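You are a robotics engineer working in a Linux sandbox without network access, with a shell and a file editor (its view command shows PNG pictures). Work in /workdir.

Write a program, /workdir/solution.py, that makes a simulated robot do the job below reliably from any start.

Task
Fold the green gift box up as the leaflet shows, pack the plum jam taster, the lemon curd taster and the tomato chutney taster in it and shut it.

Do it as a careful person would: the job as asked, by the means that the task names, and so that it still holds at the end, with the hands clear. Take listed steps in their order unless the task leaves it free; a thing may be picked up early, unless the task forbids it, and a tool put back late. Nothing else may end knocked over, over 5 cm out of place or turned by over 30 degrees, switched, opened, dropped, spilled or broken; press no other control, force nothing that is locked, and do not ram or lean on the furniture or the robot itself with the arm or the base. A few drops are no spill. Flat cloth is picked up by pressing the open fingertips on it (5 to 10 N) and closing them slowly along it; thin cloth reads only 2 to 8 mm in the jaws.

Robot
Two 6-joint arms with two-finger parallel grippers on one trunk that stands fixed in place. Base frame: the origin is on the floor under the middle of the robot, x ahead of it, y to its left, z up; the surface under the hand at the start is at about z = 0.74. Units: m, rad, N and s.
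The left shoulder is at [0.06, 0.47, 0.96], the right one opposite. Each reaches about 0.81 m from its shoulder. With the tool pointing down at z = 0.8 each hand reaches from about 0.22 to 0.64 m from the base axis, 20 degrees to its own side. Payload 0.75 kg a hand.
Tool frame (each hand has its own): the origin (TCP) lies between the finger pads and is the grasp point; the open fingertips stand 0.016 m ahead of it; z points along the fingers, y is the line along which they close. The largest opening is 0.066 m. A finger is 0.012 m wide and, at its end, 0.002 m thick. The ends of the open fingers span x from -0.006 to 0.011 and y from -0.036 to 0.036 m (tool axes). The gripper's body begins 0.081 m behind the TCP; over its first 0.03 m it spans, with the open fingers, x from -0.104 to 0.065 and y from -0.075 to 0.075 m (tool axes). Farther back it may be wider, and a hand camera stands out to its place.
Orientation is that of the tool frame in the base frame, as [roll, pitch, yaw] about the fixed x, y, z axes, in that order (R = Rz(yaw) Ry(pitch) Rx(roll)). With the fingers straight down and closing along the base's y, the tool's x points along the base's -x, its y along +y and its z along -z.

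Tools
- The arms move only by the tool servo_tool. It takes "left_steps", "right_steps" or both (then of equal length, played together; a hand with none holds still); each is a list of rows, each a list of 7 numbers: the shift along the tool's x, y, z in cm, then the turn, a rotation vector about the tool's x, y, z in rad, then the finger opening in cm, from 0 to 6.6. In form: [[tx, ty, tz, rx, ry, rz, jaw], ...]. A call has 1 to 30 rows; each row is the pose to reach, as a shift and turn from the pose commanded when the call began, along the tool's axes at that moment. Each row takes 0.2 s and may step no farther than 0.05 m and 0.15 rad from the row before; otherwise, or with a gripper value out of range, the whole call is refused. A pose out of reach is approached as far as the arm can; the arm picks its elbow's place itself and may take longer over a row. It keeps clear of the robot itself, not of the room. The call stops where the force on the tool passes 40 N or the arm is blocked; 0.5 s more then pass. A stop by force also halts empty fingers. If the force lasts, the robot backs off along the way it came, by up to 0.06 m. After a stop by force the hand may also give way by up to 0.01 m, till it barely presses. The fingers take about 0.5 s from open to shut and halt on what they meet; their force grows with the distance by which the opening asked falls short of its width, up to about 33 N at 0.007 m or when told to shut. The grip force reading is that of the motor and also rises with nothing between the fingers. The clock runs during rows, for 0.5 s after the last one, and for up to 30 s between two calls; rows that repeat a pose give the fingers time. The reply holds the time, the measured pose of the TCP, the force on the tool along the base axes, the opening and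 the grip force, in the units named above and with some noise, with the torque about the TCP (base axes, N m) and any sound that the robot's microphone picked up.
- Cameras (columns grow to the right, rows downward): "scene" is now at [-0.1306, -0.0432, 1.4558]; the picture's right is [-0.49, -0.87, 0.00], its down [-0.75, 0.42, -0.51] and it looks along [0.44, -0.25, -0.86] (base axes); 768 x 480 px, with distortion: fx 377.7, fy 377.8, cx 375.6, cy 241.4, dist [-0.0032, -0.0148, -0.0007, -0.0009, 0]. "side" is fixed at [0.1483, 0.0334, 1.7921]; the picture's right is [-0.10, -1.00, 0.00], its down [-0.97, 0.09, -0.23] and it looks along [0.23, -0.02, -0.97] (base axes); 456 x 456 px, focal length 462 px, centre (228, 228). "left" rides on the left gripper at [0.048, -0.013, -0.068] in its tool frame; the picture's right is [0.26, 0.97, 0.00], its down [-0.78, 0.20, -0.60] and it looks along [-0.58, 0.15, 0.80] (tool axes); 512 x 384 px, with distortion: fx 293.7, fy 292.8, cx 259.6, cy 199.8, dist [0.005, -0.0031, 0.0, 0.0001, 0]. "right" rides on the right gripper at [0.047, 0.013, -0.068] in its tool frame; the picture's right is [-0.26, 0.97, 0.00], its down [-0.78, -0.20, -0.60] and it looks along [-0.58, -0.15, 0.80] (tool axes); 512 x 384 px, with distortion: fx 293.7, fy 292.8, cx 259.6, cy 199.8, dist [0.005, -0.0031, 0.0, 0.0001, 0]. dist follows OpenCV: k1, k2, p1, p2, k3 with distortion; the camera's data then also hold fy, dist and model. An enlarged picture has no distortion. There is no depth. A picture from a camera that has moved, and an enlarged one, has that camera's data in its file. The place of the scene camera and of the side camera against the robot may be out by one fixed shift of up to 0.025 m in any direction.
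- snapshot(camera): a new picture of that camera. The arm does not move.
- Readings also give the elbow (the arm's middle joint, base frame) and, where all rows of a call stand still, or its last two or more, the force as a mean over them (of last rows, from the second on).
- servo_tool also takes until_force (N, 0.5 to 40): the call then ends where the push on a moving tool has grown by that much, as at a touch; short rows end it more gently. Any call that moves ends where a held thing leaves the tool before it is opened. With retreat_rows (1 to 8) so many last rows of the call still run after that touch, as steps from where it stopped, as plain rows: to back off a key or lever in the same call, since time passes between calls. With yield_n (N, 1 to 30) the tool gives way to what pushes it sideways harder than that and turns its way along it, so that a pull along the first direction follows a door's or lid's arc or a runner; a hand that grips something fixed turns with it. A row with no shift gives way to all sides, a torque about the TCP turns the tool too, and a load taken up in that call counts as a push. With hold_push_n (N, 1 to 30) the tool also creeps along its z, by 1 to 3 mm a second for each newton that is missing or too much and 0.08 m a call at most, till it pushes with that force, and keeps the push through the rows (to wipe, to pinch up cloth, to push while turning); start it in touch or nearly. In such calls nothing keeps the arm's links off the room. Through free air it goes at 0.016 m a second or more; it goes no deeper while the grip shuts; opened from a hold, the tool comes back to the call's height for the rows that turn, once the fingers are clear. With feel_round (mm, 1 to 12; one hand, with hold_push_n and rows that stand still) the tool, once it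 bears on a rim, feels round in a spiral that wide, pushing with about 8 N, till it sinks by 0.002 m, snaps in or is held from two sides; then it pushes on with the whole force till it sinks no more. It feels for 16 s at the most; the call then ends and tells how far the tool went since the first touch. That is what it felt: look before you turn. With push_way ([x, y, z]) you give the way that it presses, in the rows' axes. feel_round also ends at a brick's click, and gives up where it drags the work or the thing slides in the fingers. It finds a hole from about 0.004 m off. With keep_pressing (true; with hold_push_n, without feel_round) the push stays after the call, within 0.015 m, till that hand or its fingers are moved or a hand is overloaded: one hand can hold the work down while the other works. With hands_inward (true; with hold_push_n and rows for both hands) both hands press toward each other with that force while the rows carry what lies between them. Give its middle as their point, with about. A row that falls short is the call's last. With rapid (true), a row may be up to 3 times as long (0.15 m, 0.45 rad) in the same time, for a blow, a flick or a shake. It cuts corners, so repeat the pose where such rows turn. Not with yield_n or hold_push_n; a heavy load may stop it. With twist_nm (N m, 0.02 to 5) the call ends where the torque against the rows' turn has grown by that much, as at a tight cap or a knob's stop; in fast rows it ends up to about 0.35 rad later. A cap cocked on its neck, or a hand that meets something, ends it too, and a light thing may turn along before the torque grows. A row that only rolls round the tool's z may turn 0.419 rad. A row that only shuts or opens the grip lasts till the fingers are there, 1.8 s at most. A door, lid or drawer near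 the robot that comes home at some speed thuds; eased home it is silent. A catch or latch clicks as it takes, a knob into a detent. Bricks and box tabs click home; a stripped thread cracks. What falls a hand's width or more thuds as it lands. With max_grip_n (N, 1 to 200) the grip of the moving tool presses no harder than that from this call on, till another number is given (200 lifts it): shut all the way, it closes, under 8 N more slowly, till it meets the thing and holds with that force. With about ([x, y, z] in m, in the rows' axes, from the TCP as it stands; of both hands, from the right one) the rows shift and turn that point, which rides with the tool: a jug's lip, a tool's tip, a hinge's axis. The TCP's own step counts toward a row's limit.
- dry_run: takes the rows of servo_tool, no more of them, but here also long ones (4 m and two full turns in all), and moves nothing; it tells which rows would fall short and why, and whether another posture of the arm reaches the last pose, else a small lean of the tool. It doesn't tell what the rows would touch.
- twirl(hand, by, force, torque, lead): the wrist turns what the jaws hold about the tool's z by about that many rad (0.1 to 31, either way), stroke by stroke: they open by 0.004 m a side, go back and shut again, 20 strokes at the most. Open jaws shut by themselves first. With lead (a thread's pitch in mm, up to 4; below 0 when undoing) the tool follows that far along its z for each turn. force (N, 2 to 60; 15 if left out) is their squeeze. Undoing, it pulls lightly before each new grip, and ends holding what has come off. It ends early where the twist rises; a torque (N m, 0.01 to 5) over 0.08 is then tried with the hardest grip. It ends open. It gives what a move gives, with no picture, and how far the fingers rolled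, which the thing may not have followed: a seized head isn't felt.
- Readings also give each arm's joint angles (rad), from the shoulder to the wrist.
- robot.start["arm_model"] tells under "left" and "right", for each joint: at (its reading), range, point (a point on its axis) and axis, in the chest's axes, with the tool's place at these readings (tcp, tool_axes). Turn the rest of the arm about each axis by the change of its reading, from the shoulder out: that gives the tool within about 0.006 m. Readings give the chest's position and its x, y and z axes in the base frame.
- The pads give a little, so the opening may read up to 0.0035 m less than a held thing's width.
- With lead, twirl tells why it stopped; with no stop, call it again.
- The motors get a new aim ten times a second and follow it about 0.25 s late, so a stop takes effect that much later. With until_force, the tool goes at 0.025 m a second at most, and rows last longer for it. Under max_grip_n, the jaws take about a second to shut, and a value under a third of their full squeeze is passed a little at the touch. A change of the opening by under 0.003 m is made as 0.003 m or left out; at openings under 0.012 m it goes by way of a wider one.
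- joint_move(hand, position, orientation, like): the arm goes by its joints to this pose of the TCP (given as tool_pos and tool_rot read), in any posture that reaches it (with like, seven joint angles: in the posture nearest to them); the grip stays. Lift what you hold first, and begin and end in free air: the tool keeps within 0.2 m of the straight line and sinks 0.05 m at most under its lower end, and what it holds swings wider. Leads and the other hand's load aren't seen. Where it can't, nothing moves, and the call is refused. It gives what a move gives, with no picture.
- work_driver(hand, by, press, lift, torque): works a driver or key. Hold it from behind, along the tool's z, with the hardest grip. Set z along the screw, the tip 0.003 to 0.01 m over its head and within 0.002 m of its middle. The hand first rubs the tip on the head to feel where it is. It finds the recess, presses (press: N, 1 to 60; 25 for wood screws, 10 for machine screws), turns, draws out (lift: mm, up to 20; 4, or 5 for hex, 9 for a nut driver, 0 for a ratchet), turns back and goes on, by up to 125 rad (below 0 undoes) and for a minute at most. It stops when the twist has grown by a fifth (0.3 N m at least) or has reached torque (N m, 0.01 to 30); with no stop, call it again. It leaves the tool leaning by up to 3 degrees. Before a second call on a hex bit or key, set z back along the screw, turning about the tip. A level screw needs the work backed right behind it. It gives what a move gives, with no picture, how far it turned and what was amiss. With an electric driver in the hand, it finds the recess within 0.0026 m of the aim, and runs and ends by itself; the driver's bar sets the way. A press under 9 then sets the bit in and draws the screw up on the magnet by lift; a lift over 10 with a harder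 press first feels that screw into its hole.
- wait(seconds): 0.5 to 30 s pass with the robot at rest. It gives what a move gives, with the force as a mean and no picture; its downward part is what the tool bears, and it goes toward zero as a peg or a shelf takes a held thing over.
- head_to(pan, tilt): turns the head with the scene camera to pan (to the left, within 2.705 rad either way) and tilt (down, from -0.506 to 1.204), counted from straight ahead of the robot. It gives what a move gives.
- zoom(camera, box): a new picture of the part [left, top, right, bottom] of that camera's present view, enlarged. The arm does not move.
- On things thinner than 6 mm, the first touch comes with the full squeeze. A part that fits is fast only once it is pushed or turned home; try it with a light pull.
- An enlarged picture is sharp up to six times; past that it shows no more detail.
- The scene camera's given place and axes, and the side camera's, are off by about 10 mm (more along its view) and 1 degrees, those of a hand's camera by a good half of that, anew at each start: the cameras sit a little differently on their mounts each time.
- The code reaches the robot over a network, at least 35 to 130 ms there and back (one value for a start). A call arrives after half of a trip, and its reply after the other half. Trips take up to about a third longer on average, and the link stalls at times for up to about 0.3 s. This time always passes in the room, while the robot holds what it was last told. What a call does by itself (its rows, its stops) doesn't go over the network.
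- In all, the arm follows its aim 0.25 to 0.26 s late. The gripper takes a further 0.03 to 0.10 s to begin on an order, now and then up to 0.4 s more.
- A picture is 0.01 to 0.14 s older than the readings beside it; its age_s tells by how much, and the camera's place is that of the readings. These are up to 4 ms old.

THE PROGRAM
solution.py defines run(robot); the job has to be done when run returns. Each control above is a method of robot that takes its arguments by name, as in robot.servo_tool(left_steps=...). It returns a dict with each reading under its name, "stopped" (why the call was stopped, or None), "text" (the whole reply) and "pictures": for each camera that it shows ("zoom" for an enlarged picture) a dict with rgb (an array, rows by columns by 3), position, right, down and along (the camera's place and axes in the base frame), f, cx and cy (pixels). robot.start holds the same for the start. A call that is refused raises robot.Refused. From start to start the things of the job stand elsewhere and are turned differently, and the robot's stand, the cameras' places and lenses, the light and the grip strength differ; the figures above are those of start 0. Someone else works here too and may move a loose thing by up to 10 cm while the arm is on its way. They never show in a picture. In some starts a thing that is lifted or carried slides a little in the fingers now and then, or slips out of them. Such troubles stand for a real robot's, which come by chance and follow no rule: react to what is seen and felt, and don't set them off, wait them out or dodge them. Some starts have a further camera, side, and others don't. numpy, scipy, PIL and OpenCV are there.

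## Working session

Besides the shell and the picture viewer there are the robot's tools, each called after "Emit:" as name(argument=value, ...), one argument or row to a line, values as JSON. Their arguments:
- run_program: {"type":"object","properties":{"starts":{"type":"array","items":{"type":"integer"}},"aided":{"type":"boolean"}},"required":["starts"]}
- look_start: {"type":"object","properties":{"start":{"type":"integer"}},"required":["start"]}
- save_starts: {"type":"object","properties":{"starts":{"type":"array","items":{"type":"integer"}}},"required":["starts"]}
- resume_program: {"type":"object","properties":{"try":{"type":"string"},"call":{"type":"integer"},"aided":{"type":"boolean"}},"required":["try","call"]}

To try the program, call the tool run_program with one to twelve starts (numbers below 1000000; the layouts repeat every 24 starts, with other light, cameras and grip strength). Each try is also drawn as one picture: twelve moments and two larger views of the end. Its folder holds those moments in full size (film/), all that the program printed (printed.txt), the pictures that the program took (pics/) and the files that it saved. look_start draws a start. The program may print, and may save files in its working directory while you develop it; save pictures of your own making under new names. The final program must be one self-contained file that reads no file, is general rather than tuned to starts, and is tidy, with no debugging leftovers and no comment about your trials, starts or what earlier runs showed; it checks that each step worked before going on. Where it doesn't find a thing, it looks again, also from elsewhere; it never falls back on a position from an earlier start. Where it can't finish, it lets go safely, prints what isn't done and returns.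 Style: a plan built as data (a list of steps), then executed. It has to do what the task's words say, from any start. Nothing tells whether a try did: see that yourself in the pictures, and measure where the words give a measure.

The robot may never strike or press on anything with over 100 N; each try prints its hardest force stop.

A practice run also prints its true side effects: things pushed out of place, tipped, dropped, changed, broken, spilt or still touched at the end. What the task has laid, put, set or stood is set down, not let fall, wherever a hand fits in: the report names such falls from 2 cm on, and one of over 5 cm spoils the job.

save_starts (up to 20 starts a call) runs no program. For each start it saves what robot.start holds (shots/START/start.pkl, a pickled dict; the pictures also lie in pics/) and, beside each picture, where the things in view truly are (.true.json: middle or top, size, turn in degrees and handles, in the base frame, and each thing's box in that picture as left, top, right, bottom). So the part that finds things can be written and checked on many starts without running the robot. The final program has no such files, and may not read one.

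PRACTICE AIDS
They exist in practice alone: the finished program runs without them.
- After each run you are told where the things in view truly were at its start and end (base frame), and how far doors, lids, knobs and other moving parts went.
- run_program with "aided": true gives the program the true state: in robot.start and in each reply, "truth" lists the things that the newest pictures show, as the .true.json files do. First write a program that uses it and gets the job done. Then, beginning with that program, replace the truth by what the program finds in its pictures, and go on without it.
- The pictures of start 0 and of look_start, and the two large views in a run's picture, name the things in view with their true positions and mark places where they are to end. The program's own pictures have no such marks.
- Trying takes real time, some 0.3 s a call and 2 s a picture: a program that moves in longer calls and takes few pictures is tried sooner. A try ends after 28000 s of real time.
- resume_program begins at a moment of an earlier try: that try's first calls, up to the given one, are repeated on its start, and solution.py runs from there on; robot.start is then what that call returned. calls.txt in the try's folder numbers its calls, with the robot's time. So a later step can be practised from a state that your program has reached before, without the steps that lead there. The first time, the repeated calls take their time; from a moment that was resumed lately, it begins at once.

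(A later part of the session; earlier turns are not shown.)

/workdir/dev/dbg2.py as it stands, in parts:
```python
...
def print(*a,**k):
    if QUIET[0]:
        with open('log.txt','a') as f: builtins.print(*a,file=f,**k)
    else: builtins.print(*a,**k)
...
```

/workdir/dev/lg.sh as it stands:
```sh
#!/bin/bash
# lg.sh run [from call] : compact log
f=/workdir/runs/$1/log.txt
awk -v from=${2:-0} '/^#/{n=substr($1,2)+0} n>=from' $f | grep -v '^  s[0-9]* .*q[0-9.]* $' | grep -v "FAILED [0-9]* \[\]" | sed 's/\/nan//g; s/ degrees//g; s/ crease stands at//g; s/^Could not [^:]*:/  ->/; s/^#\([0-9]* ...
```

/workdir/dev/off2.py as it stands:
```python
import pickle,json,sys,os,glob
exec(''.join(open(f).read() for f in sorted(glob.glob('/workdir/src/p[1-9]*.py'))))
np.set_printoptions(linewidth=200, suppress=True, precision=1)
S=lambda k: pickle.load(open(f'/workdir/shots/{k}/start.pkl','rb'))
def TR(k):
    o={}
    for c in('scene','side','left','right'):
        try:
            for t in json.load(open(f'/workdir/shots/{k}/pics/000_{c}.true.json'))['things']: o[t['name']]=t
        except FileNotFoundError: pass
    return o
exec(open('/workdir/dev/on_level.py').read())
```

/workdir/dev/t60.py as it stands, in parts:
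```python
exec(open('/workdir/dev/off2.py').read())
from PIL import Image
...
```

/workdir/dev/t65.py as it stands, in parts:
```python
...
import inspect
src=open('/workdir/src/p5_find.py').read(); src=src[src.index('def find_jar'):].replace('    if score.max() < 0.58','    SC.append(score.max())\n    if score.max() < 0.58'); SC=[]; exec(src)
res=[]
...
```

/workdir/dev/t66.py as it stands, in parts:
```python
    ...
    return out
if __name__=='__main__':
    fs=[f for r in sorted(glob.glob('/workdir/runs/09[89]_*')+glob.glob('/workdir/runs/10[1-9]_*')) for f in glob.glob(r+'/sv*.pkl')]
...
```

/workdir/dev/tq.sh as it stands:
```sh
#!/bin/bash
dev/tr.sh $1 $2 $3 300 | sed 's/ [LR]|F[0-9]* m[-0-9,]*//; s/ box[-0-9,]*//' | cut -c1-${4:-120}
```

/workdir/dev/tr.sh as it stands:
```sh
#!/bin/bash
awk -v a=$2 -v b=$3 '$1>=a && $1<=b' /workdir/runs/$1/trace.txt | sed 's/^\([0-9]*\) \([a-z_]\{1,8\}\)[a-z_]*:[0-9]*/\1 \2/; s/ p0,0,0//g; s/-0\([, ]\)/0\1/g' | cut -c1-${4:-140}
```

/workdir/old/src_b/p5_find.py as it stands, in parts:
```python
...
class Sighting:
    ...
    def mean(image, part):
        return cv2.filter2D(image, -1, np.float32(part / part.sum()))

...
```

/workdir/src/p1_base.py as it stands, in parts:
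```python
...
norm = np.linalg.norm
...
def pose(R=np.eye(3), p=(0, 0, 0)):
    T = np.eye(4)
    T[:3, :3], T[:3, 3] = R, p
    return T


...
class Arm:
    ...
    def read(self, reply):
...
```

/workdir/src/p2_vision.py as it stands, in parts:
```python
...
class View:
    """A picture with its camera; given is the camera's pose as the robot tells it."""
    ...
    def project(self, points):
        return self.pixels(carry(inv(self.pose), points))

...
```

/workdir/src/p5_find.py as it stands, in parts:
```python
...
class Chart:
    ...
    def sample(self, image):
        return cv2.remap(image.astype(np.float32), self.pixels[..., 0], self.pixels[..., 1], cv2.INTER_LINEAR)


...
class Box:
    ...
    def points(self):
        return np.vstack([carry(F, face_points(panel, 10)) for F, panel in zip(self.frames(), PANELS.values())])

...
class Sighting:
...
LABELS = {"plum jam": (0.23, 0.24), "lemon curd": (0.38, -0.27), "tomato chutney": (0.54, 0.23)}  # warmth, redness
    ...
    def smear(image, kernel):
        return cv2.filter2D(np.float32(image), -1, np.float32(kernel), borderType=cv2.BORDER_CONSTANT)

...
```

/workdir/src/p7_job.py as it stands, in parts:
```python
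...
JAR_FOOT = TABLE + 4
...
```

```bash
cd /workdir && dev/tr.sh 103_start15 806 826 150; ls runs/103_start15/pics | tail -22 | tr '\n' ' '; grep -n "def find_jar" -B42 -A42 src/p5*
```

```text
806 set_jar_ R[-15,31,25] m-1.3,0.3,-1.4 F2,1,0 w50 box3,-3,1,-0
807 set_jar_ R[-21,31,115] m-1.3,0.3,-1.1 F1,1,-1 w50 box3,-3,1,0 p[25,-3,22]
809 pack_jar R[-21,31,115] m-80.2,-46.9,99.0 F6,3,0 w50 box3,-3,1,-0
810 pack_jar box3,-3,1,-0
813 carry_ja R[-402,-447,307] m110.8,184.2,-190.3 F-1,0,2 w50 box4,-3,1,-0
814 grasp_ja R[-290,-262,97] m0.8,0.1,0.4 F1,0,2 w58 box4,-3,1,-0
816 restore R[-290,-262,97] m-0.1,0.0,0.3 F-1,0,-1 w58 box4,-3,1,-0
817 withdraw R[-290,-238,204] m0.2,0.7,-0.4 F0,-1,-4 w66 box4,-3,1,-0
818 withdraw box4,-3,1,-0
823 carry_ja R[-405,-444,302] m114.2,180.6,-185.8 F0,0,2 w66 box4,-3,1,-0
824 grasp_ja R[-290,-262,97] m0.3,-0.3,0.3 F1,0,2 w58 box4,-3,1,-0
826 restore R[-290,-262,97] m0.8,-0.8,0.3 F0,0,0 w58 box4,-3,1,-0
880_zoom.json 880_zoom.png 881_zoom.json 881_zoom.png 882_zoom.json 882_zoom.png 883_zoom.json 883_zoom.png 886_right.json 886_right.png 890_zoom.json 890_zoom.png 891_zoom.json 891_zoom.png 892_zoom.json 892_zoom.png 893_zoom.json 893_zoom.png 897_right.json 897_right.png 901_zoom.json 901_zoom.png 184-        angles = np.arange(-9.0, 126, 3)
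185-        scores = [self.likeness(box.changed(angles={name: angle})) - 1.5 * abs(angle - box.angles[name]) for angle in angles]
186-        return box.changed(angles={name: angles[np.argmax(scores)]})
187-
188-    def refine(self, box):
189-        """Fit pose and angles to the edges of the green faces; also gives the share of those in sight that fit."""
190-        view, camera = self.view, inv(self.view.pose)
191-        prior, x = np.r_[10, 10, 4, np.full(len(PANELS), 2.0)], np.zeros(3 + len(PANELS))
192-
193-        def model(x):
194-            return box.changed(x[:3], {name: box.angles[name] + change for name, change in zip(PANELS, x[3:])})
195-
196-        for reach in (6, 4, 3):
197-            middle, along, outward, across = model(x).cuts()
198-            lift = CARD / 2 * np.sign(np.sum(across * (view.pose[:3, 3] - middle), 1))[:, None]
199-            at, normal = view.normals(carry(camera, middle + lift * across), *(d @ camera[:3, :3].T for d in (along, outward)))
200-            image = model(x).drawn(view)
201-            inside, outside = (map_coordinates(image, (at + d * normal).T[::-1], order=0) for d in (-2.5, 2))
202-            found, score = find_edges(view.green, at, normal, reach, card_to_wood)
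203-            shown = (inside > outside) & ~model(x).hides(view.pose[:3, 3], middle)
204-            good = shown & (score > 1)
205-
206-            def residual(x):
207-                middle, _, _, across = model(x).cuts()
208-                return np.sum((view.project(middle + lift * across) - found) * normal, 1)[good] / 3
209-
210-            x, _ = solve_robust(residual, x, prior, reach / 9, 2)
211-        unhidden = shown & (map_coordinates(self.clear, at.T[::-1], order=0) > 0)
212-        return model(x), np.sum(np.abs(residual(x)) < 0.5) / (np.sum(unhidden | good) + 10)
213-
214-    def fit(self, box, doubtful):
215-        for steps in ((32, 16, 8, 4, 2), (2, 1)):
216-            box = self.slide(box, steps)
217-            for name in doubtful:
218-                box = self.scan(box, name)
219-        return self.refine(box)
220-
221-
222-SHADES = np.float32([(1 / 3, 1 / 3, 1 / 3), (0.5, 0, -0.5), (0.5, -1, 0.5)])  # brightness, warmth, redness
223-LABELS = {"plum jam": (0.23, 0.24), "lemon curd": (0.38, -0.27), "tomato chutney": (0.54, 0.23)}  # warmth, redness
224-
225-
226:def find_jar(view, name, low, high, foot):
227-    """Where between low and high the jar stands on the level foot, or None. Its lid shows as two circles
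228-    round a label of its own hue."""
229-    def smear(image, kernel):
230-        return cv2.filter2D(np.float32(image), -1, np.float32(kernel), borderType=cv2.BORDER_CONSTANT)
231-
232-    chart = Chart(view, foot + JAR_HEIGHT, np.subtract(low, 25), np.add(high, 25), 1.0)
233-    shades = np.log(chart.sample(view.smooth) + 15) @ SHADES.T
234-    slopes = (cv2.Sobel(shades, -1, 1, 0) + 1j * cv2.Sobel(shades, -1, 0, 1)) * (1, 1, 2)
235-    grain = np.sum(slopes ** 2, -1) / (np.sum(np.abs(slopes) ** 2, -1) + 0.16 ** 2)
236-    y, x = np.mgrid[-25:26, -25:26]
237-    radius, roundness = np.hypot(x, y), []
238-    for size in (0.92, 1, 1.08):
239-        rings = 1.5 * (np.abs(radius / size - 14) < 1.5) + (np.abs(radius / size - 20.7) < 1.7)
240-        pattern = rings * np.exp(2j * np.arctan2(y, x)) / rings.sum()
241-        roundness.append(smear(grain.real, pattern.real) + smear(grain.imag, pattern.imag))
242-    roundness = np.max(roundness, 0)
243-    label = np.abs(radius - 10) < 2.3
244-    hue = smear(shades[..., 1:], label / label.sum())
245-    gaps = {key: norm((hue - own) / (0.27, 0.4), axis=-1) for key, own in LABELS.items()}
246-    likest = (gaps[name] <= np.min(list(gaps.values()), 0)) & (gaps[name] < 1.1)
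247-    score = roundness * (likest & (roundness == cv2.dilate(roundness, np.ones((41, 41), np.uint8))))
248-    if score.max() < 0.58:
249-        return None
250-    near = norm(chart.points - chart.points.reshape(-1, 3)[score.argmax()], axis=-1) < 4
251-    peak = np.maximum(roundness[near] - 0.85 * score.max(), 0)
252-    return peak @ chart.points[near] / peak.sum() - (0, 0, JAR_HEIGHT)
```

```bash
cd /workdir && ls runs/103_start15/pics/*right.png | tail -6; python3 - <<'EOF'
import cv2,glob,numpy as np
f=sorted(glob.glob('/workdir/runs/103_start15/pics/*right.png'))[-6:]
im=[cv2.imread(x) for x in f]
cv2.imwrite('/tmp/m.png',np.vstack([np.hstack(im[:3]),np.hstack(im[3:])]))
EOF
```

```text
runs/103_start15/pics/849_right.png
runs/103_start15/pics/852_right.png
runs/103_start15/pics/869_right.png
runs/103_start15/pics/876_right.png
runs/103_start15/pics/886_right.png
runs/103_start15/pics/897_right.png
```

View /tmp/m.png

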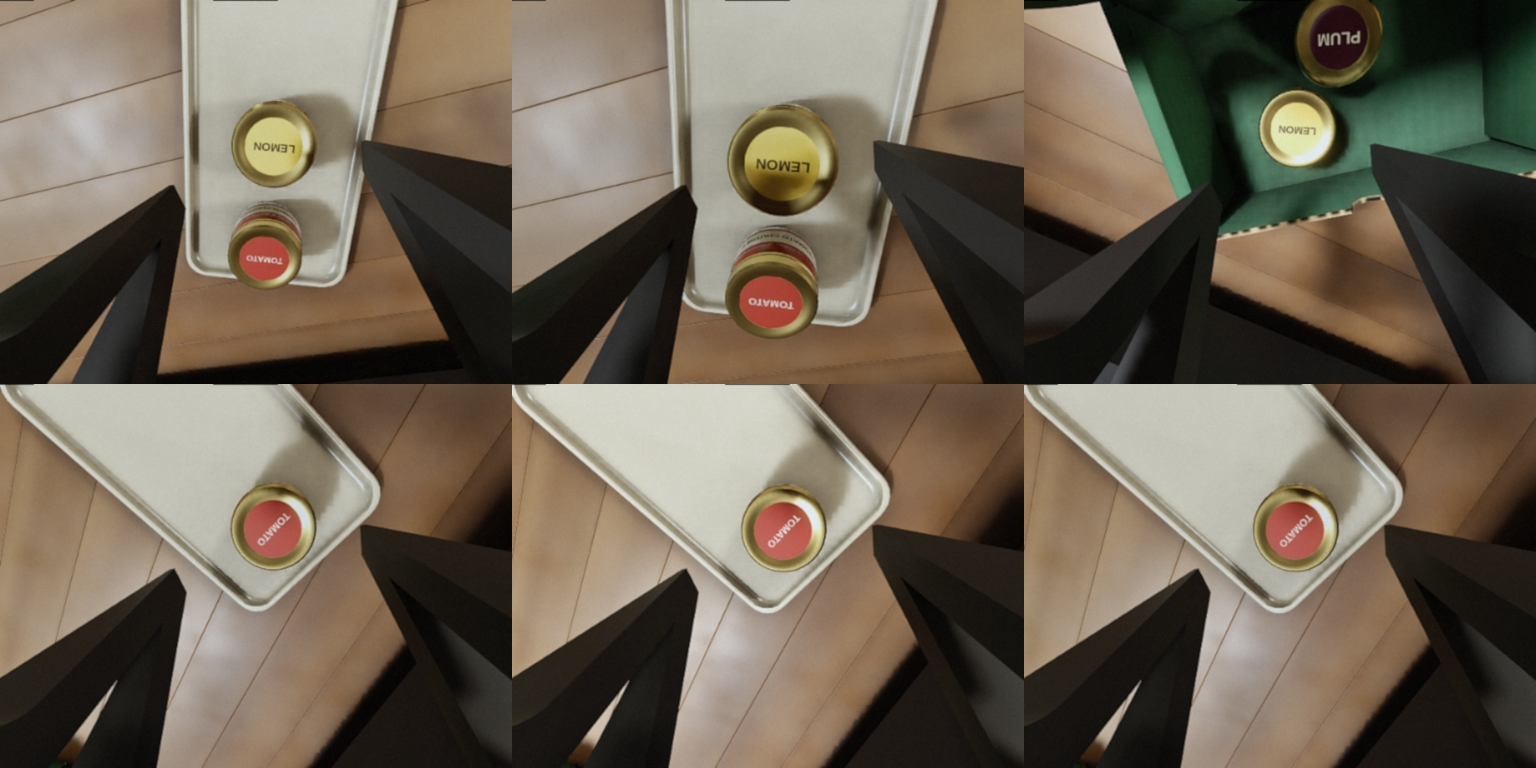

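```bash
cd /workdir && ls dev | tr '\n' ' '; grep -ln "find_jar" dev/*.py; cat > /tmp/j.py <<'EOF'
exec(open('/workdir/dev/off2.py').read())
import inspect
src=open('/workdir/src/p5_find.py').read(); src=src[src.index('def find_jar'):]
exec(src[:src.index('    gaps =')].replace('def find_jar','def maps')+'    return chart,roundness,hue,smear(shades[...,0],label/label.sum())\n')
def load(p):
    j=json.load(open(p[:-4]+'.json')); j['rgb']=cv2.imread(p)[...,::-1].copy(); return View(j)
if __name__=='__main__':
  for p in sys.argv[1:]:
    v=load(p); 
    c=v.pose[:3,3]; d=v.pose[:3,2]; m=(c+d*(787-c[2])/d[2])[:2]
    ch,r,h,b=maps(v,'',m-90,m+90,JAR_FOOT)
    pk=np.argwhere((r==cv2.dilate(r,np.ones((41,41),np.uint8)))&(r>0.45))
    print(p[-13:],[(round(float(r[i,j]),2),np.round(h[i,j],2).tolist(),int(np.exp(b[i,j]))) for i,j in pk])
EOF
python3 /tmp/j.py $(ls runs/103_start15/pics/*right.png | tail -9)
```

```text
008_start0.pkl 008_start23.pkl b.sh build.sh dbg.py dbg2.py dbg_old.py e1.py e10.py e11.py e12.py e13.py e14.py e15.py e16.py e17.py e18.py e19.py e2.py e20.py e21.py e22.py e23.py e24.py e25.py e26.py e27.py e28.py e29.py e3.py e30.py e31.py e32.py e33.py e34.py e35.py e36.py e37.py e38.py e39.py e4.py e40.py e41.py e42.py e43.py e44.py e45.py e46.py e47.py e48.py e49.py e5.py e50.py e51.py e52.py e53.py e54.py e55.py e56.py e57.py e59.py e6.py e7.py e8.py e9.py geo.py kin0.py lg.sh lib0.py mont.py off.py off2.py on_level.py roll.py sv.py t1.py t10.py t11.py t12.py t13.py t14.py t15.py t16.py t17.py t18.py t19.py t2.py t20.py t21.py t22.py t23.py t23b.py t24.py t25.py t26.py t27.py t28.py t29.py t3.py t30.py t31.py t32.py t33.py t34.py t35.py t36.py t37.py t38.py t39.py t4.py t40.py t41.py t42.py t43.py t44.py t45.py t46.py t47.py t47b.py t48.py t49.py t5.py t50.py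 t58.py t6.py t60.py t61.py t62.py t63.py t64.py t65.py t66.py t67.py t7.py t8.py t9.py tq.sh tr.sh util.py vis0.py dev/t35.py
dev/t58.py
dev/t63.py
dev/t65.py
823_right.png [(0.93, [0.10000000149011612, 0.2800000011920929], 112), (0.84, [0.20999999344348907, -0.18000000715255737], 210)]
825_right.png [(0.86, [0.14000000059604645, 0.23999999463558197], 60), (0.8, [0.3100000023841858, -0.23999999463558197], 177)]
842_right.png [(0.89, [0.20000000298023224, 0.3499999940395355], 40)]
849_right.png [(0.83, [0.2199999988079071, -0.1899999976158142], 184), (0.92, [0.4399999976158142, 0.28999999165534973], 112)]
852_right.png [(0.76, [0.44999998807907104, -0.30000001192092896], 108), (0.9, [0.46000000834465027, 0.30000001192092896], 106)]
869_right.png [(0.8, [0.20999999344348907, 0.3400000035762787], 41), (0.85, [0.14000000059604645, -0.14000000059604645], 215)]
876_right.png [(0.93, [0.3700000047683716, 0.25999999046325684], 118)]
886_right.png [(0.93, [0.36000001430511475, 0.25999999046325684], 127)]
897_right.png [(0.92, [0.3700000047683716, 0.25999999046325684], 118)]
```

```bash
cd /workdir && cat dev/t63.py | head -40; echo ----; cat dev/t65.py | head -40; ls /tmp/*.pkl 2>/dev/null | head; python3 - <<'EOF'
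import json,glob
names=set()
for f in glob.glob('/workdir/shots/*/pics/*.true.json'):
    names|={t['name'] for t in json.load(open(f))['things'] if 'gift box' not in t['name']}
print(names, len(glob.glob('/workdir/shots/*')))
EOF
```

```text
exec(open('/workdir/dev/t60.py').read().split("if __name__")[0])
old=find_jar
def smear(image,kernel): return cv2.filter2D(np.float32(image),-1,np.float32(kernel))
def new(view,name,low,high,foot,info=False):
    chart = Chart(view, foot + JAR_HEIGHT, low, high, 1.0)
    shades = np.log(chart.sample(view.smooth) + 15) @ SHADES.T
    slopes = (cv2.Sobel(shades, -1, 1, 0) + 1j * cv2.Sobel(shades, -1, 0, 1)) * (1, 1, 2)
    grain = np.sum(slopes ** 2, -1) / (np.sum(np.abs(slopes) ** 2, -1) + 0.16 ** 2)
    y, x = np.mgrid[-25:26, -25:26]
    radius, scores = np.hypot(x, y), []
    for size in (0.92, 1, 1.08):
        rings = (np.abs(radius / size - 14) < 1.5) * 1.5 + (np.abs(radius / size - 20.7) < 1.7)
        pattern = rings * np.exp(2j * np.arctan2(y, x)) / rings.sum()
        scores.append(smear(grain.real, pattern.real) + smear(grain.imag, pattern.imag))
    label = np.abs(radius - 10) < 2.3
    hue = smear(shades[..., 1:], label / label.sum())
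    gaps = {key: norm((hue - own[0]) / (0.27, 0.4), axis=-1) for key, own in LABELS.items()}
    score = np.max(scores, 0) * (gaps[name] <= np.minimum(np.min(list(gaps.values()), 0), 1))
    i=np.unravel_index(score.argmax(),score.shape); other=score.copy(); cv2.circle(other,(int(i[1]),int(i[0])),12,0,-1)
    return chart.points[i]-(0,0,JAR_HEIGHT),score.max(),other.max(),gaps[name][i]
if __name__=='__main__':
    seen=set()
    for r in sorted(glob.glob('/workdir/runs/09[3-9]_*')+glob.glob('/workdir/runs/100_*')):
        k=int(r.split('start')[1])
        if k in seen: continue
        tr=TR(k%24)
        for f in sorted(glob.glob(r+'/pics/*_zoom.json')):
            v=load(f); px=v.project(np.array([(200,-450,782),(680,20,782),(200,20,782),(680,-450,782)]))
            if px.min()>-5 and px[:,0].max()<v.rgb.shape[1]+5 and px[:,1].max()<v.rgb.shape[0]+5 and max(np.ptp(px[:,0])/v.rgb.shape[1],np.ptp(px[:,1])/v.rgb.shape[0])>0.9:
                seen.add(k); out=''
                for n in LABELS:
                    t=np.array(tr[n+' taster']['centre'][:2])*1000 if n+' taster' in tr else np.full(2,np.nan)
                    a=old(v,n,(200,-450),(680,20),744); b,s,o,g=new(v,n,(200,-450),(680,20),744)
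                    out+=f" | {n[0]} {None if a is None else np.round(a[:2]-t)} {np.round(b[:2]-t)} {s:.2f} {o:.2f} g{g:.2f}"
                print(f.split('runs/')[1].replace('/pics','')[:-10],out); break
----
exec(open('/workdir/dev/t60.py').read().split("\nif __name__")[0])
import inspect
src=open('/workdir/src/p5_find.py').read(); src=src[src.index('def find_jar'):].replace('    if score.max() < 0.58','    SC.append(score.max())\n    if score.max() < 0.58'); SC=[]; exec(src)
res=[]
for f in hand_pics():
    v=load(f); c=v.on_level(np.array([[256.,150]]),782)[0]; SC.clear()
    o={n:find_jar(v,n,c[:2]-35,c[:2]+35,744) for n in LABELS}
    res.append((max(SC),f.split('runs/')[1].replace('/pics','')[:-11],[round(float(x),2) for x in SC],[None if p is None else np.round(p[:2]-c[:2]).astype(int).tolist() for p in o.values()]))
for r in sorted(res)[:10]: print(r[1:])
print([r[1:] for r in res if sorted(r[2])[1]>0.5])
/tmp/094_start1.pkl
/tmp/094_start15.pkl
/tmp/J.pkl
/tmp/R66.pkl
{'plum jam taster', 'tomato chutney taster', 'lemon curd taster', 'taster tray'} 24
```

```bash
cd /workdir && cat > dev/t68.py <<'EOF'
exec(open('/workdir/dev/off2.py').read())
src=open('/workdir/src/p5_find.py').read(); src=src[src.index('def find_jar'):]
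exec(src[:src.index('    label =')].replace('def find_jar','def maps')+'    return chart,roundness\n')
def load(p):
    j=json.load(open(p[:-4]+'.json')); j['rgb']=cv2.imread(p)[...,::-1].copy(); return View(j)
out=[]; seen={}
for r in sorted(glob.glob('/workdir/runs/09[3-9]_*')+glob.glob('/workdir/runs/1[0-9][0-9]_*')):
    k=int(r.split('start')[1]); tr=TR(k%24); J={n:np.array(tr[n+' taster']['centre'][:2])*1000 for n in LABELS if n+' taster' in tr}
    if not J: continue
    mid=np.mean(list(J.values()),0)
    for p in sorted(glob.glob(r+'/pics/*_right.png')+glob.glob(r+'/pics/*_zoom.png')):
        kind=p[-8:-4]
        if seen.get((k,kind),0)>=(3 if kind=='zoom' else 18): continue
        j=json.load(open(p[:-4]+'.json')); j['rgb']=np.zeros((384 if kind=='ight' else 480,512 if kind=='ight' else 768,3),np.uint8)
        v=View(j); px=v.project(np.array([(*mid,787)]))[0]
        if not(0<px[0]<j['rgb'].shape[1] and 0<px[1]<j['rgb'].shape[0]) or (kind=='ight' and v.pose[2,3]>990): continue
        v=load(p); ch,ro=maps(v,'',mid-100,mid+100,JAR_FOOT); rgb=ch.sample(v.smooth)
        pk=np.argwhere((ro==cv2.dilate(ro,np.ones((41,41),np.uint8)))&(ro>0.62)); got=0
        for i,jj in pk:
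            P=ch.points[i,jj]; n=min(J,key=lambda n:norm(J[n]-P[:2]))
            if norm(J[n]-P[:2])>28: continue
            d=norm(ch.points-P,axis=-1); got+=1
            out.append((k,kind,n,ro[i,jj],np.log(rgb[np.abs(d-10)<2.3]+15).mean(0),np.log(rgb[np.abs(d-17.5)<1.5]+15).mean(0),p))
        seen[k,kind]=seen.get((k,kind),0)+(got if kind=='ight' else got>0)
pickle.dump(out,open('/tmp/hues.pkl','wb')); print(len(out))
EOF
time python3 dev/t68.py && cat > /tmp/pl.py <<'EOF'
import pickle,numpy as np,cv2
D=pickle.load(open('/tmp/hues.pkl','rb'))
S=np.float32([(1/3,1/3,1/3),(0.5,0,-0.5),(0.5,-1,0.5)])
im=np.full((500,1500,3),255,np.uint8); C={'p':(160,0,160),'l':(0,170,170),'t':(0,0,255)}
for k,kind,n,r,l,g,p in D:
    a=S@l; b=S@g
    for o,(x,y) in enumerate(((a[1]*600+30,250-a[2]*500),(a[1]*600+30,500-(a[0]-3)*180),((l[0]-g[0])*150+300,250-(a[1]-b[1])*400))):
        cv2.circle(im,(int(o*500+x),int(y)),3,C[n[0]],-1 if kind=='zoom' else 1)
cv2.imwrite('/tmp/m.png',im)
EOF
python3 /tmp/pl.py
```

```text
400
real	0m39.422s
user	0m37.514s
sys	0m0.584s
```

View /tmp/m.png

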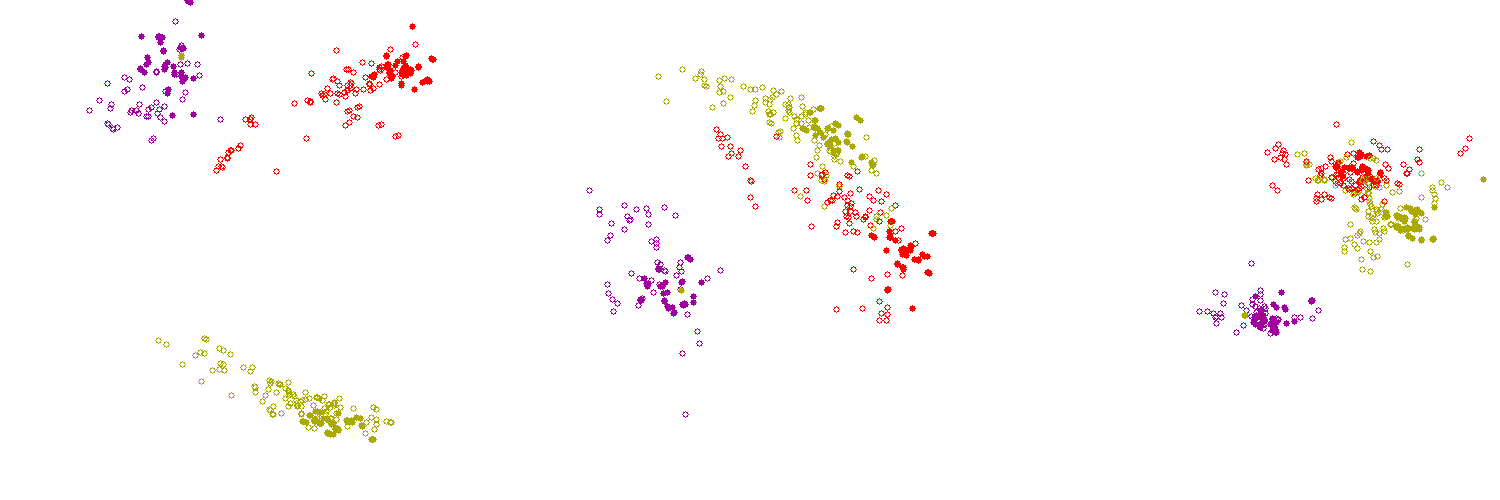

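```bash
cd /workdir && python3 - <<'EOF'
import pickle,numpy as np
D=pickle.load(open('/tmp/hues.pkl','rb'))
S=np.float32([(1/3,1/3,1/3),(0.5,0,-0.5),(0.5,-1,0.5)])
F={}
for k,kind,n,r,l,g,p in D:
    a=S@l; b=S@g; F.setdefault(n,[]).append((a[1]-b[1],a[2],a[2]-b[2]))
for n,f in F.items(): print(n,np.round(np.percentile(f,[1,50,99],axis=0).T,2).tolist())
L={"plum jam": (-0.17, 0.33), "lemon curd": (0.1, -0.3), "tomato chutney": (0.2, 0.3)}
for k,kind,n,r,l,g,p in D:
    a=S@l; b=S@g; f=np.array((a[1]-b[1],a[2])); gaps={m:np.linalg.norm((f-o)/(0.25,0.35)) for m,o in L.items()}
    o=sorted(gaps.values())
    if min(gaps,key=gaps.get)!=n or o[0]>0.75 or o[1]-o[0]<0.5: print(k,kind,n,np.round(f,2),np.round(list(gaps.values()),2),p[-30:])
EOF
```

```text
tomato chutney [[0.12, 0.2, 0.28], [0.16, 0.34, 0.41], [0.21, 0.5, 0.55]]
lemon curd [[-0.1, 0.09, 0.24], [-0.38, -0.32, 0.04], [-0.22, -0.15, 0.19]]
plum jam [[-0.21, -0.17, -0.1], [0.22, 0.35, 0.5], [0.34, 0.5, 0.66]]
1 ight plum jam [-0.03  0.26] [0.58 1.69 0.94] /093_start1/pics/172_right.png
0 zoom lemon curd [-0.16  0.38] [0.16 2.22 1.47] s/103_start0/pics/868_zoom.png
0 zoom lemon curd [-0.16  0.39] [0.17 2.23 1.47] s/103_start0/pics/870_zoom.png
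```

```bash
cd /workdir && python3 - <<'EOF'
p='src/p5_find.py'; s=open(p).read()
s=s.replace('''LABELS = {"plum jam": (0.23, 0.24), "lemon curd": (0.38, -0.27), "tomato chutney": (0.54, 0.23)}  # warmth, redness''',
'''LABELS = {"plum jam": (-0.17, 0.33), "lemon curd": (0.1, -0.3), "tomato chutney": (0.2, 0.3)}  # warmth beyond the lid's, redness''')
s=s.replace('''    label = np.abs(radius - 10) < 2.3
    hue = smear(shades[..., 1:], label / label.sum())
    gaps = {key: norm((hue - own) / (0.27, 0.4), axis=-1) for key, own in LABELS.items()}
''','''    label, lid = (band / band.sum() for band in (np.abs(radius - 10) < 2.3, np.abs(radius - 17.5) < 1.5))
    hue = np.dstack([smear(shades[..., 1], label - lid), smear(shades[..., 2], label)])
    gaps = {key: norm((hue - own) / (0.25, 0.35), axis=-1) for key, own in LABELS.items()}
''')
open(p,'w').write(s)
EOF
dev/tr.sh 103_start0 792 812 170; dev/lg.sh 103_start0 765 | grep -v "^  s"; python3 - <<'EOF'
import cv2,glob,numpy as np
f=[x for x in sorted(glob.glob('/workdir/runs/103_start0/pics/*.png')) if 852<=int(x.split('/')[-1].split('_')[0])<=880]
print([x.split('/')[-1] for x in f])
EOF
```

```text
792 grasp_ja R[-240,-376,62] m-0.7,1.1,0.5 F1,1,2 w58 box1,-2,1,0
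793 grasp_ja R[-240,-376,62] m-2.0,-0.1,-1.7 F-4,0,1 w58 box1,-2,1,0
794 grasp_ja R[-240,-376,62] m-0.6,-0.8,0.6 F-4,0,1 w58 box1,-2,1,0
795 grasp_ja R[-240,-376,62] m-0.6,-0.3,0.5 F0,0,-1 w58 box1,-2,1,0
797 grasp_ja R[-240,-376,27] m1.9,0.1,0.1 F1,0,2 w58 box1,-2,1,0
798 grasp_ja R[-240,-376,27] m0.4,0.7,0.6 F3,-1,-3 w58 box1,-2,1,0
799 grasp_ja R[-240,-376,27] m-0.1,-0.0,-0.5 F-3,0,1 w58 box1,-2,1,0
800 grasp_ja R[-240,-376,27] m1.3,-0.2,-0.2 F-3,0,1 w42 box1,-2,1,0
801 carry_ja R[-240,-376,109] m1.2,0.7,-9.0 F-1,0,-1 w30 box1,-2,1,0 p[-240,-376,24]
802 restore R[-240,-376,109] m1.2,0.7,-8.9 F-1,0,0 w30 box1,-2,1,0
803 restore R[-240,-376,109] m-0.1,0.7,-8.9 F-2,1,0 w30 box1,-2,1,0
804 restore R[-240,-375,100] m0.2,0.0,0.1 F0,0,0 w30 box1,-2,1,0
805 withdraw R[-234,-337,201] m0.3,-0.1,-0.2 F1,0,-2 w66 box1,-2,1,0
806 withdraw box1,-2,1,0
811 carry_ja R[-408,-444,308] m167.5,71.1,-192.6 F1,0,1 w66 box1,-2,1,0
812 grasp_ja R[-239,-372,97] m-0.5,0.4,0.1 F1,0,1 w58 box1,-2,1,0
#807 pack plum jam (try 2)
  jars {'l': [-2, 3], 't': [-1, 3]} {'p': [25, 0, 22]}
#836 pack lemon curd
  jars {'t': [-1, 3]} {'p': [25, 0, 22], 'l': [-16, 32, 22]}
#862 pack tomato chutney
  jars {} {'p': [25, 0, 22], 't': [-17, -33, 22], 'l': [-16, 32, 22]}
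#893 fold flap
#948 fold left wing
#975 fold right wing
#1025 shut lid
#1072 take hands away
['856_right.png', '867_zoom.png', '868_zoom.png', '869_zoom.png', '870_zoom.png', '873_right.png', '878_right.png']
```

View /workdir/runs/103_start0/pics/868_zoom.png

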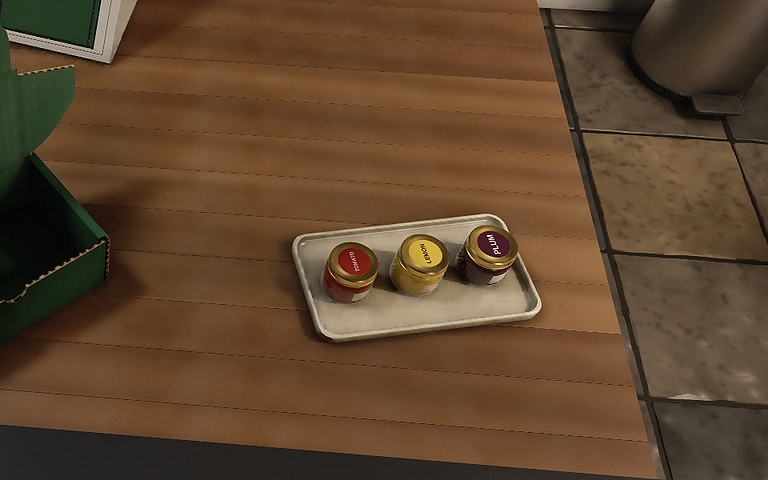

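```bash
cd /workdir && dev/tq.sh 103_start0 466 483 130; echo; dev/tq.sh 103_start0 495 515 130; echo; dev/tq.sh 103_start15 456 470 130
```

```text
466 feel_tab R[5,-201,3] m-0.0,-2.3,1.1 F-2,-4,6 w64
467 feel_tab R[5,-201,0] m0.0,-2.1,3.7 F-1,-5,8 w64
468 seat R[5,-200,8] m1.3,0.8,1.9 F0,0,-2 w64
469 seat R[5,-200,8] m0.7,1.0,1.7 F1,1,1 w64
470 seat R[5,-200,8] m-2.2,-1.0,-1.6 F2,1,0 w64
471 seat R[5,-200,8] m-0.4,0.1,-0.1 F-1,-3,1 w64
472 seat R[5,-194,5] m-1.5,0.3,0.9 p0,5,0 F-2,-14,2 w65
473 lift_rim R[5,-190,27] m-1.8,-0.3,-2.3 p0,5,-2 F1,-9,-1 w65 riw=8 rwt=8
474 lift_rim R[5,-190,27] m-1.7,0.6,-0.2 p0,5,-2 F0,-9,0 w65
475 lift_rim R[5,-200,12] m-0.2,1.6,0.7 F2,6,-2 w64 riw=1 rwt=0
476 seat R[5,-200,8] m-0.8,0.5,0.2 F0,-1,2 w64
477 seat R[5,-194,5] m-1.0,0.7,1.3 p0,4,0 F-1,-8,2 w65
478 lift_rim R[5,-189,22] m-1.4,-5.1,-5.4 p0,3,-1 F-1,-5,-2 w64 row=2
479 lift_rim R[5,-162,55] m-3.1,0.0,0.1 p0,1,-2 F-2,-7,1 w64 row=0
480 lift_rim R[5,-162,55] m-3.6,0.6,0.2 p0,1,-2 F-2,-6,1 w64
481 lift_rim R[5,-203,92] m3.1,-1.8,-0.2 F1,0,-2 w64
482 perform R[5,-203,92] m-45.2,-114.9,76.0 F1,4,0 w64
483 perform

495 take L[-5,30,15] m0.5,0.1,1.7 F-1,0,-2 w40
496 take L[-5,30,15] m2.1,0.0,2.0 F-3,1,2 w40
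497 take L[-5,30,5] m0.2,0.3,-0.4 p0,0,-18 F-2,-3,21 w40
498 take L[-5,30,5] m-0.0,0.3,-0.6 p0,0,-21 F-4,-4,25 w40
500 lift_rim R[65,-714,308] m-105.5,400.0,-95.5 F-2,-4,-1 w64
501 lift_rim R[-41,-314,212] m44.3,106.5,-99.1 F-3,-7,0 w64
502 feel_tab R[5,-201,11] m-3.7,-2.0,1.5 F1,1,-1 w64
503 feel_tab R[5,-201,11] m-2.0,-2.4,-3.0 F-2,-6,1 w64
504 feel_tab R[5,-201,11] m-1.1,-3.3,-4.6 F-2,-5,1 w64
505 feel_tab R[5,-201,11] m1.3,2.1,3.3 F0,-1,-2 w64
506 feel_tab R[5,-201,3] m1.9,1.8,1.4 F-1,-2,5 w64
507 feel_tab R[5,-201,0] m2.0,2.0,3.8 F-2,-4,9 w64
508 seat R[5,-200,8] m3.0,3.0,3.0 F2,3,-2 w64
509 seat R[5,-200,8] m2.6,2.8,4.1 F2,2,-2 w64
510 seat R[5,-200,8] m0.2,-0.5,-0.8 F0,1,1 w64
511 seat R[5,-194,5] m-0.3,1.2,-0.5 p0,6,0 F-2,-19,10 w66
512 lift_rim R[5,-190,27] m0.3,0.5,-4.4 p0,6,-2 F2,-7,-1 w65 riw=9 rwt=9
513 lift_rim R[5,-190,27] m0.2,1.7,-1.6 p0,6,-2 F1,-7,-1 w65 riw=10
514 lift_rim R[5,-200,12] m-1.2,-0.1,2.4 F3,6,-1 w64 riw=1 rwt=1
515 seat R[5,-200,8] m-0.8,-2.9,-3.0 F-1,-1,2 w64

456 feel_tab R[5,-201,11] m0.2,0.2,-0.2 F0,-2,1 w66
457 feel_tab R[5,-201,3] m0.2,0.6,2.0 F1,0,9 w66
458 feel_tab R[5,-201,0] m-0.3,0.4,4.4 F-1,-4,10 w66
459 seat R[5,-200,8] m-0.6,-0.1,0.2 F-1,1,-2 w66
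460 seat R[5,-194,5] m-1.5,2.1,0.6 p0,5,0 F-1,-13,2 w66
461 lift_rim R[5,-190,27] m-12.3,11.4,3.2 p0,5,-2 F-1,-1,-3 w66
462 lift_rim R[5,-190,27] m-11.9,12.4,5.6 p0,5,-2 F0,1,-2 w66
463 lift_rim R[5,-200,12] m-0.8,1.4,-0.7 F2,6,-2 w66
464 seat R[5,-200,8] m-0.5,0.8,0.3 F1,0,2 w66
465 seat R[5,-194,5] m-1.1,2.3,-0.3 p0,4,0 F-3,-13,2 w66
466 lift_rim R[5,-189,22] m-0.6,-3.5,-5.3 p0,3,-1 F0,-4,-2 w66 row=2
467 lift_rim R[5,-162,55] m-2.6,0.8,-2.0 p0,1,-2 F-2,-6,1 w66 row=1
468 lift_rim R[5,-162,55] m-2.6,1.2,-1.7 p0,1,-2 F-2,-6,1 w66
469 lift_rim R[5,-203,92] m0.8,0.9,0.9 F0,-1,-2 w66
470 perform R[5,-203,92] m-46.4,-112.4,77.4 F2,3,-1 w66
```

```bash
cd /workdir && cat > dev/cnt.py <<'EOF'
import sys,re,glob,collections
C=collections.defaultdict(lambda:[0,[]])
for pat in sys.argv[1:]:
  for d in sorted(glob.glob(f'/workdir/runs/{pat}')):
    try: log=open(d+'/log.txt').read()
    except: continue
    for t in set(re.findall(r'^#\d+ t\d+ ([a-z ]*[a-z])',log,re.M)): C[t][0]+=1
    for t,why in re.findall(r'^Could not ([^:]*): (.*)$',log,re.M): C[t][1].append(d.split('/')[-1].replace('_start',':')+'('+(','.join(re.findall(r'-?\d+(?= deg)',why)) or why[-14:-1])+')')
for t,(n,f) in C.items():
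    if f: print(t,n,' '.join(f))
EOF
python3 dev/cnt.py '099*' '101*' '102*' '103*'
```

```text
raise the front wall 26 101:1(58) 101:13(58) 101:13(58) 101:13(58)
lift the rim of the right side wall 25 102:2(-9,8,-0) 103:0(-5,6,-0) 103:15(-9,8,-0)
roll the left side wall in 19 099:10(90,89,8) 099:10(90,92,5) 099:10(90,92,5) 099:16(90,81,18) 099:16(90,83,14) 099:16(90,85,13) 099:7(88,90,9) 099:7(87,93,6) 099:7(87,98,2) 099:8(87,81,18)
fold the left back ear in 25 101:12(13) 101:12(17)
calibrate the arms on the blank 26 099:16(as been moved)
roll the right side wall in 23 099:8(91,123,12) 102:0(48,87,22) 102:0(48,76,34) 102:0(s not roll in) 102:2(49,85,23) 102:2(s not roll in) 102:2(50,30,84) 102:5(49,79,32) 102:5(49,80,33) 102:5(49,81,34) 102:6(49,85,26) 102:6(47,117,-8) 102:6(s not roll in)
raise the right side wall 25 101:12(4) 101:12(29) 101:12(10) 101:5(3) 101:5(4) 101:5(6)
pack the lemon curd 17 099:7(nder the hand) 101:16( measured one) 101:3( measured one) 102:11( measured one)
pack the tomato chutney 17 103:15(nder the hand) 103:15(nder the hand) 103:15(nder the hand)
fold the left wing 16 102:14(81) 103:5(80) 103:6(77)
fold the right wing 16 102:12(81) 102:13(84) 103:17(80) 103:6(86) 103:6(80)
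pack the plum jam 17 103:0( measured one)
```

```bash
cd /workdir && dev/tq.sh 103_start6 876 931 120 | grep -v restore; echo; dev/lg.sh 103_start6 931 | head -20
```

```text
876 fold_win L[-10,394,303] m-139.2,-9.4,-58.1 F1,0,0 w24
877 fold_win L[-149,385,245] m183.9,-209.0,-120.5 F-2,-1,0 w24
878 fold_win L[39,157,123] m-1.0,0.0,-1.3 F-1,1,1 w66
879 fold_win L[39,157,123] m0.2,-0.2,0.2 F-1,0,-2 w66
880 fold_win L[39,128,123] m-0.6,1.0,0.3 F-2,0,2 w66
881 fold_win L[4,126,119] m5.1,1.7,1.3 F3,-1,-2 w66 llw=10
882 fold_win L[4,126,119] m2.1,1.6,0.6 p-1,0,0 F3,2,-2 w66 llw=12
883 fold_win L[4,126,119] m0.8,1.0,0.4 p-1,-1,-1 F2,3,-1 w66
884 fold_win L[-10,120,117] m0.8,0.3,-0.4 p-1,-1,-1 F3,2,-3 w66 llw=32
885 fold_win L[-22,106,116] m-1.3,-0.5,0.3 p-1,-1,-1 F3,1,-3 w66 llw=60
886 fold_win L[-26,88,115] m-2.4,0.9,0.0 p-1,-1,-1 F-1,2,2 w66 llw=83
887 fold_win L[-26,88,115] m-2.0,-1.5,-0.0 p0,-3,-2 F-2,3,3 w66 llw=86
888 fold_win L[-26,88,115] m-0.8,-1.7,0.0 p0,-2,-2 F-1,2,3 w66
889 fold_win L[-24,70,116] m-0.5,1.3,-0.2 p0,-1,-1 F-2,3,2 w66 llw=106
890 fold_win L[-24,70,116] m-0.0,0.9,-0.2 p0,-1,-1 F-2,3,2 w66
891 fold_win L[48,144,124] m-1.0,-0.3,0.2 F-3,-1,1 w44 bw=91 llw=58
892 fold_win L[48,144,124] m-0.2,-0.4,0.0 F-2,-1,1 w44
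893 fold_win L[48,106,124] m1.6,0.4,-1.2 F-2,1,2 w44
894 fold_win L[46,84,124] m0.0,1.1,-0.7 p-1,1,1 F-3,2,3 w47 llw=86
895 fold_win L[44,58,124] m1.7,2.0,-0.2 p-1,0,1 F-3,3,1 w40 llw=127 l=-1
896 fold_win L[44,58,124] m0.7,-0.7,-0.0 p-1,-1,1 F-1,3,1 w40 llw=128
897 fold_win L[47,58,124] m-0.9,-1.0,0.4 p-1,0,1 F-2,-1,1 w9 llw=166 l=4
898 fold_win L[47,58,124] m-0.4,-1.1,0.4 p-1,0,1 F-1,0,1 w9
899 fold_win L[31,144,122] m0.8,-0.3,2.3 F2,-1,-2 w62 llw=77
900 perform L[31,144,122] m-136.4,12.0,59.7 F2,0,-2 w62 l=0
901 perform
903 release R[-56,-87,106] m0.7,0.3,0.5 F3,3,-3 w30
904 release
906 take R[-36,-596,311] m-24.1,501.8,-215.1 F-2,-3,1 w30
908 take R[-56,-64,79] m-0.7,-0.9,-0.7 F-1,-2,2 w30
909 take R[-56,-64,79] m1.5,0.5,-0.1 F-2,-2,1 w30
910 take R[-56,-64,79] m0.8,-1.0,-0.5 F3,3,-2 w30
911 take R[-56,-64,79] m-0.6,0.2,-0.6 F-3,-3,1 w30
912 take R[-57,-42,52] m-1.2,-1.0,0.5 F-1,-3,1 w30
913 take R[-57,-42,52] m1.5,0.2,-0.5 F-3,-3,2 w30
914 take R[-57,-42,52] m0.0,-0.0,-0.3 F1,0,-2 w30
915 take R[-57,-42,52] m-0.4,0.6,1.0 p0,0,-14 F1,3,11 w2
917 fold_win L[-4,394,303] m-94.6,-218.9,-117.8 F1,0,1 w62
918 fold_win L[-99,175,185] m133.9,0.5,-59.7 F-2,0,1 w62
919 fold_win L[50,144,125] m-2.4,0.2,-1.9 F-3,0,2 w44
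920 fold_win L[50,144,125] m-0.8,-0.5,-0.7 F-2,-1,0 w44
921 fold_win L[50,144,125] m1.5,-0.4,0.0 F1,-1,-2 w44
922 fold_win L[50,144,125] m0.5,-0.1,0.8 F1,0,-2 w44
923 fold_win L[50,106,125] m0.6,0.7,-0.8 F-2,1,1 w44
924 fold_win L[48,84,124] m-0.0,0.6,-0.5 p0,0,0 F-2,2,1 w47 llw=86
925 fold_win L[46,58,124] m0.8,-0.2,0.2 p0,0,1 F-2,1,0 w39 llw=134
926 fold_win L[49,58,125] m-1.3,-0.8,1.0 p-1,0,1 F-2,0,2 w8 llw=166 l=2
927 fold_win L[49,58,125] m-0.2,-0.6,0.9 p-1,0,1 F-2,1,2 w9
928 fold_win L[33,144,123] m0.8,0.1,-0.4 F3,0,-2 w62 llw=98
929 perform L[33,144,123] m-136.8,14.1,57.0 F2,0,-1 w62
930 perform

#931 fold right wing
  s972 err[6 3]-0 q0.63 rlw=86
  -> right wing 86.
  s975 err[5 3]-0 q0.67 llw=98/98 rlw=85
#975 fold right wing (try 2)
  s998 err[4 3]-0 q0.67 rlw=80
  -> right wing 80.
  s1001 err[4 3]1 q0.68 llw=98/98 rlw=80
#1001 fold right wing (try 3)
  s1023 err[6 3]0 q0.68 rlw=98
#1023 shut lid
  s1065 err[6 3]1 q0.60 l=94/90
#1065 take hands away
```

```bash
cd /workdir && sed -n 1,75p src/p3*; grep -n "llw\|rlw" runs/103_start6/trace.txt | sed -n '/^9[4-9]\|^10/p' | sed 's/ [LR]|F[0-9]* m[-0-9,]*//' | cut -c1-130 | tail -24
```

```text
# ---------------------------------------------------------------- the box

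CARD = 3.0
JAR_WIDTH, JAR_HEIGHT = 43.0, 38.0
LEFT, RIGHT = 1, -1


class Panel:
    """A piece of the blank, in the flat blank's frame: u toward the lid, v to the left, z up."""

    def __init__(self, parent, point, axis, outline):
        self.parent, self.axis = parent, np.array(axis, float)
        self.point = np.array([*point, CARD / 2])
        outline = np.array(outline, float)
        after = np.roll(outline, -1, 0)
        area = np.sum(outline[:, 0] * after[:, 1] - outline[:, 1] * after[:, 0])
        self.outline = outline if area > 0 else outline[::-1]


def both_sides(half):
    return half + [(u, -v) for u, v in half[::-1]]


def make_panels():
    panels = {
        "floor": Panel(None, (0, 0), (0, 0, 0), both_sides([(-56.5, 93.2), (56.5, 93.2)])),
        "front": Panel("floor", (-56.5, 0), (0, 1, 0), both_sides(
            [(-110.7, 2.5), (-113.5, 7.2), (-120.5, 10), (-120.5, 90), (-56.5, 90)])),
        "back": Panel("floor", (56.5, 0), (0, -1, 0), both_sides([(56.5, 90), (121.6, 90)])),
        "lid": Panel("back", (121.6, 0), (0, -1, 0), both_sides([(121.6, 82.2), (230.7, 82.2)])),
        "flap": Panel("lid", (230.7, 0), (0, -1, 0), both_sides(
            [(230.7, 77), (267.7, 77), (276, 75.3), (283.3, 70.6), (288, 63.4), (289.7, 55)])),
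    }
    for side, name in ((LEFT, "left "), (RIGHT, "right ")):
        def add(key, parent, v, outline):
            panels[name + key] = Panel(parent, (0, side * v), (side, 0, 0), [(a, side * b) for a, b in outline])

        add("front ear", "front", 90, [(-118.5, 90), (-116.5, 117), (-102, 141.5), (-63.5, 141.5), (-60, 138), (-60, 90)])
        add("back ear", "back", 90, [(119.5, 90), (117.5, 117), (103, 141.5), (63.5, 141.5), (60, 138), (60, 90)])
        add("outer", "floor", 93.2, [(-57.5, 93.2), (-57.5, 158.3), (57.5, 158.3), (57.5, 93.2)])
        add("top", name + "outer", 158.3, [(-53.5, 158.3), (-53.5, 165.1), (53.5, 165.1), (53.5, 158.3)])
        add("inner", name + "top", 165.1, [(-53.5, 165.1), (-51.3, 226.7), (51.3, 226.7), (53.5, 165.1)])
        add("wing", "lid", 82.2, [(124, 82.2), (125, 90), (129, 100), (136, 110), (146, 120), (159, 130),
                                  (170, 137.5), (204.5, 137.5), (224.5, 82.2)])
    return panels


PANELS = make_panels()


def frame(name, angles):
    """Where a panel has gone from its place in the flat blank, with the creases at these angles."""
    panel = PANELS[name]
    if panel.parent is None:
        return np.eye(4)
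    return frame(panel.parent, angles) @ hinged(panel.point, panel.axis, angles.get(name, 0.0))


def within(outline, points):
    """Which points lie in a polygon."""
    a, b = outline, np.roll(outline, -1, 0)
    u, v = points[:, :1], points[:, 1:2]
    crossed = ((a[:, 1] > v) != (b[:, 1] > v)) & (
        u < a[:, 0] + (v - a[:, 1]) * (b[:, 0] - a[:, 0]) / (b[:, 1] - a[:, 1] + 1e-12))
    return crossed.sum(1) % 2 == 1


def rim_points(panel, step=4.0):
    """Points round a panel with the rim's direction and outward normal."""
    points, along = [], []
    for a, b in zip(panel.outline, np.roll(panel.outline, -1, 0)):
        count = int(round(norm(b - a) / step))
        for t in (np.arange(count) + 0.5) / max(count, 1):
```

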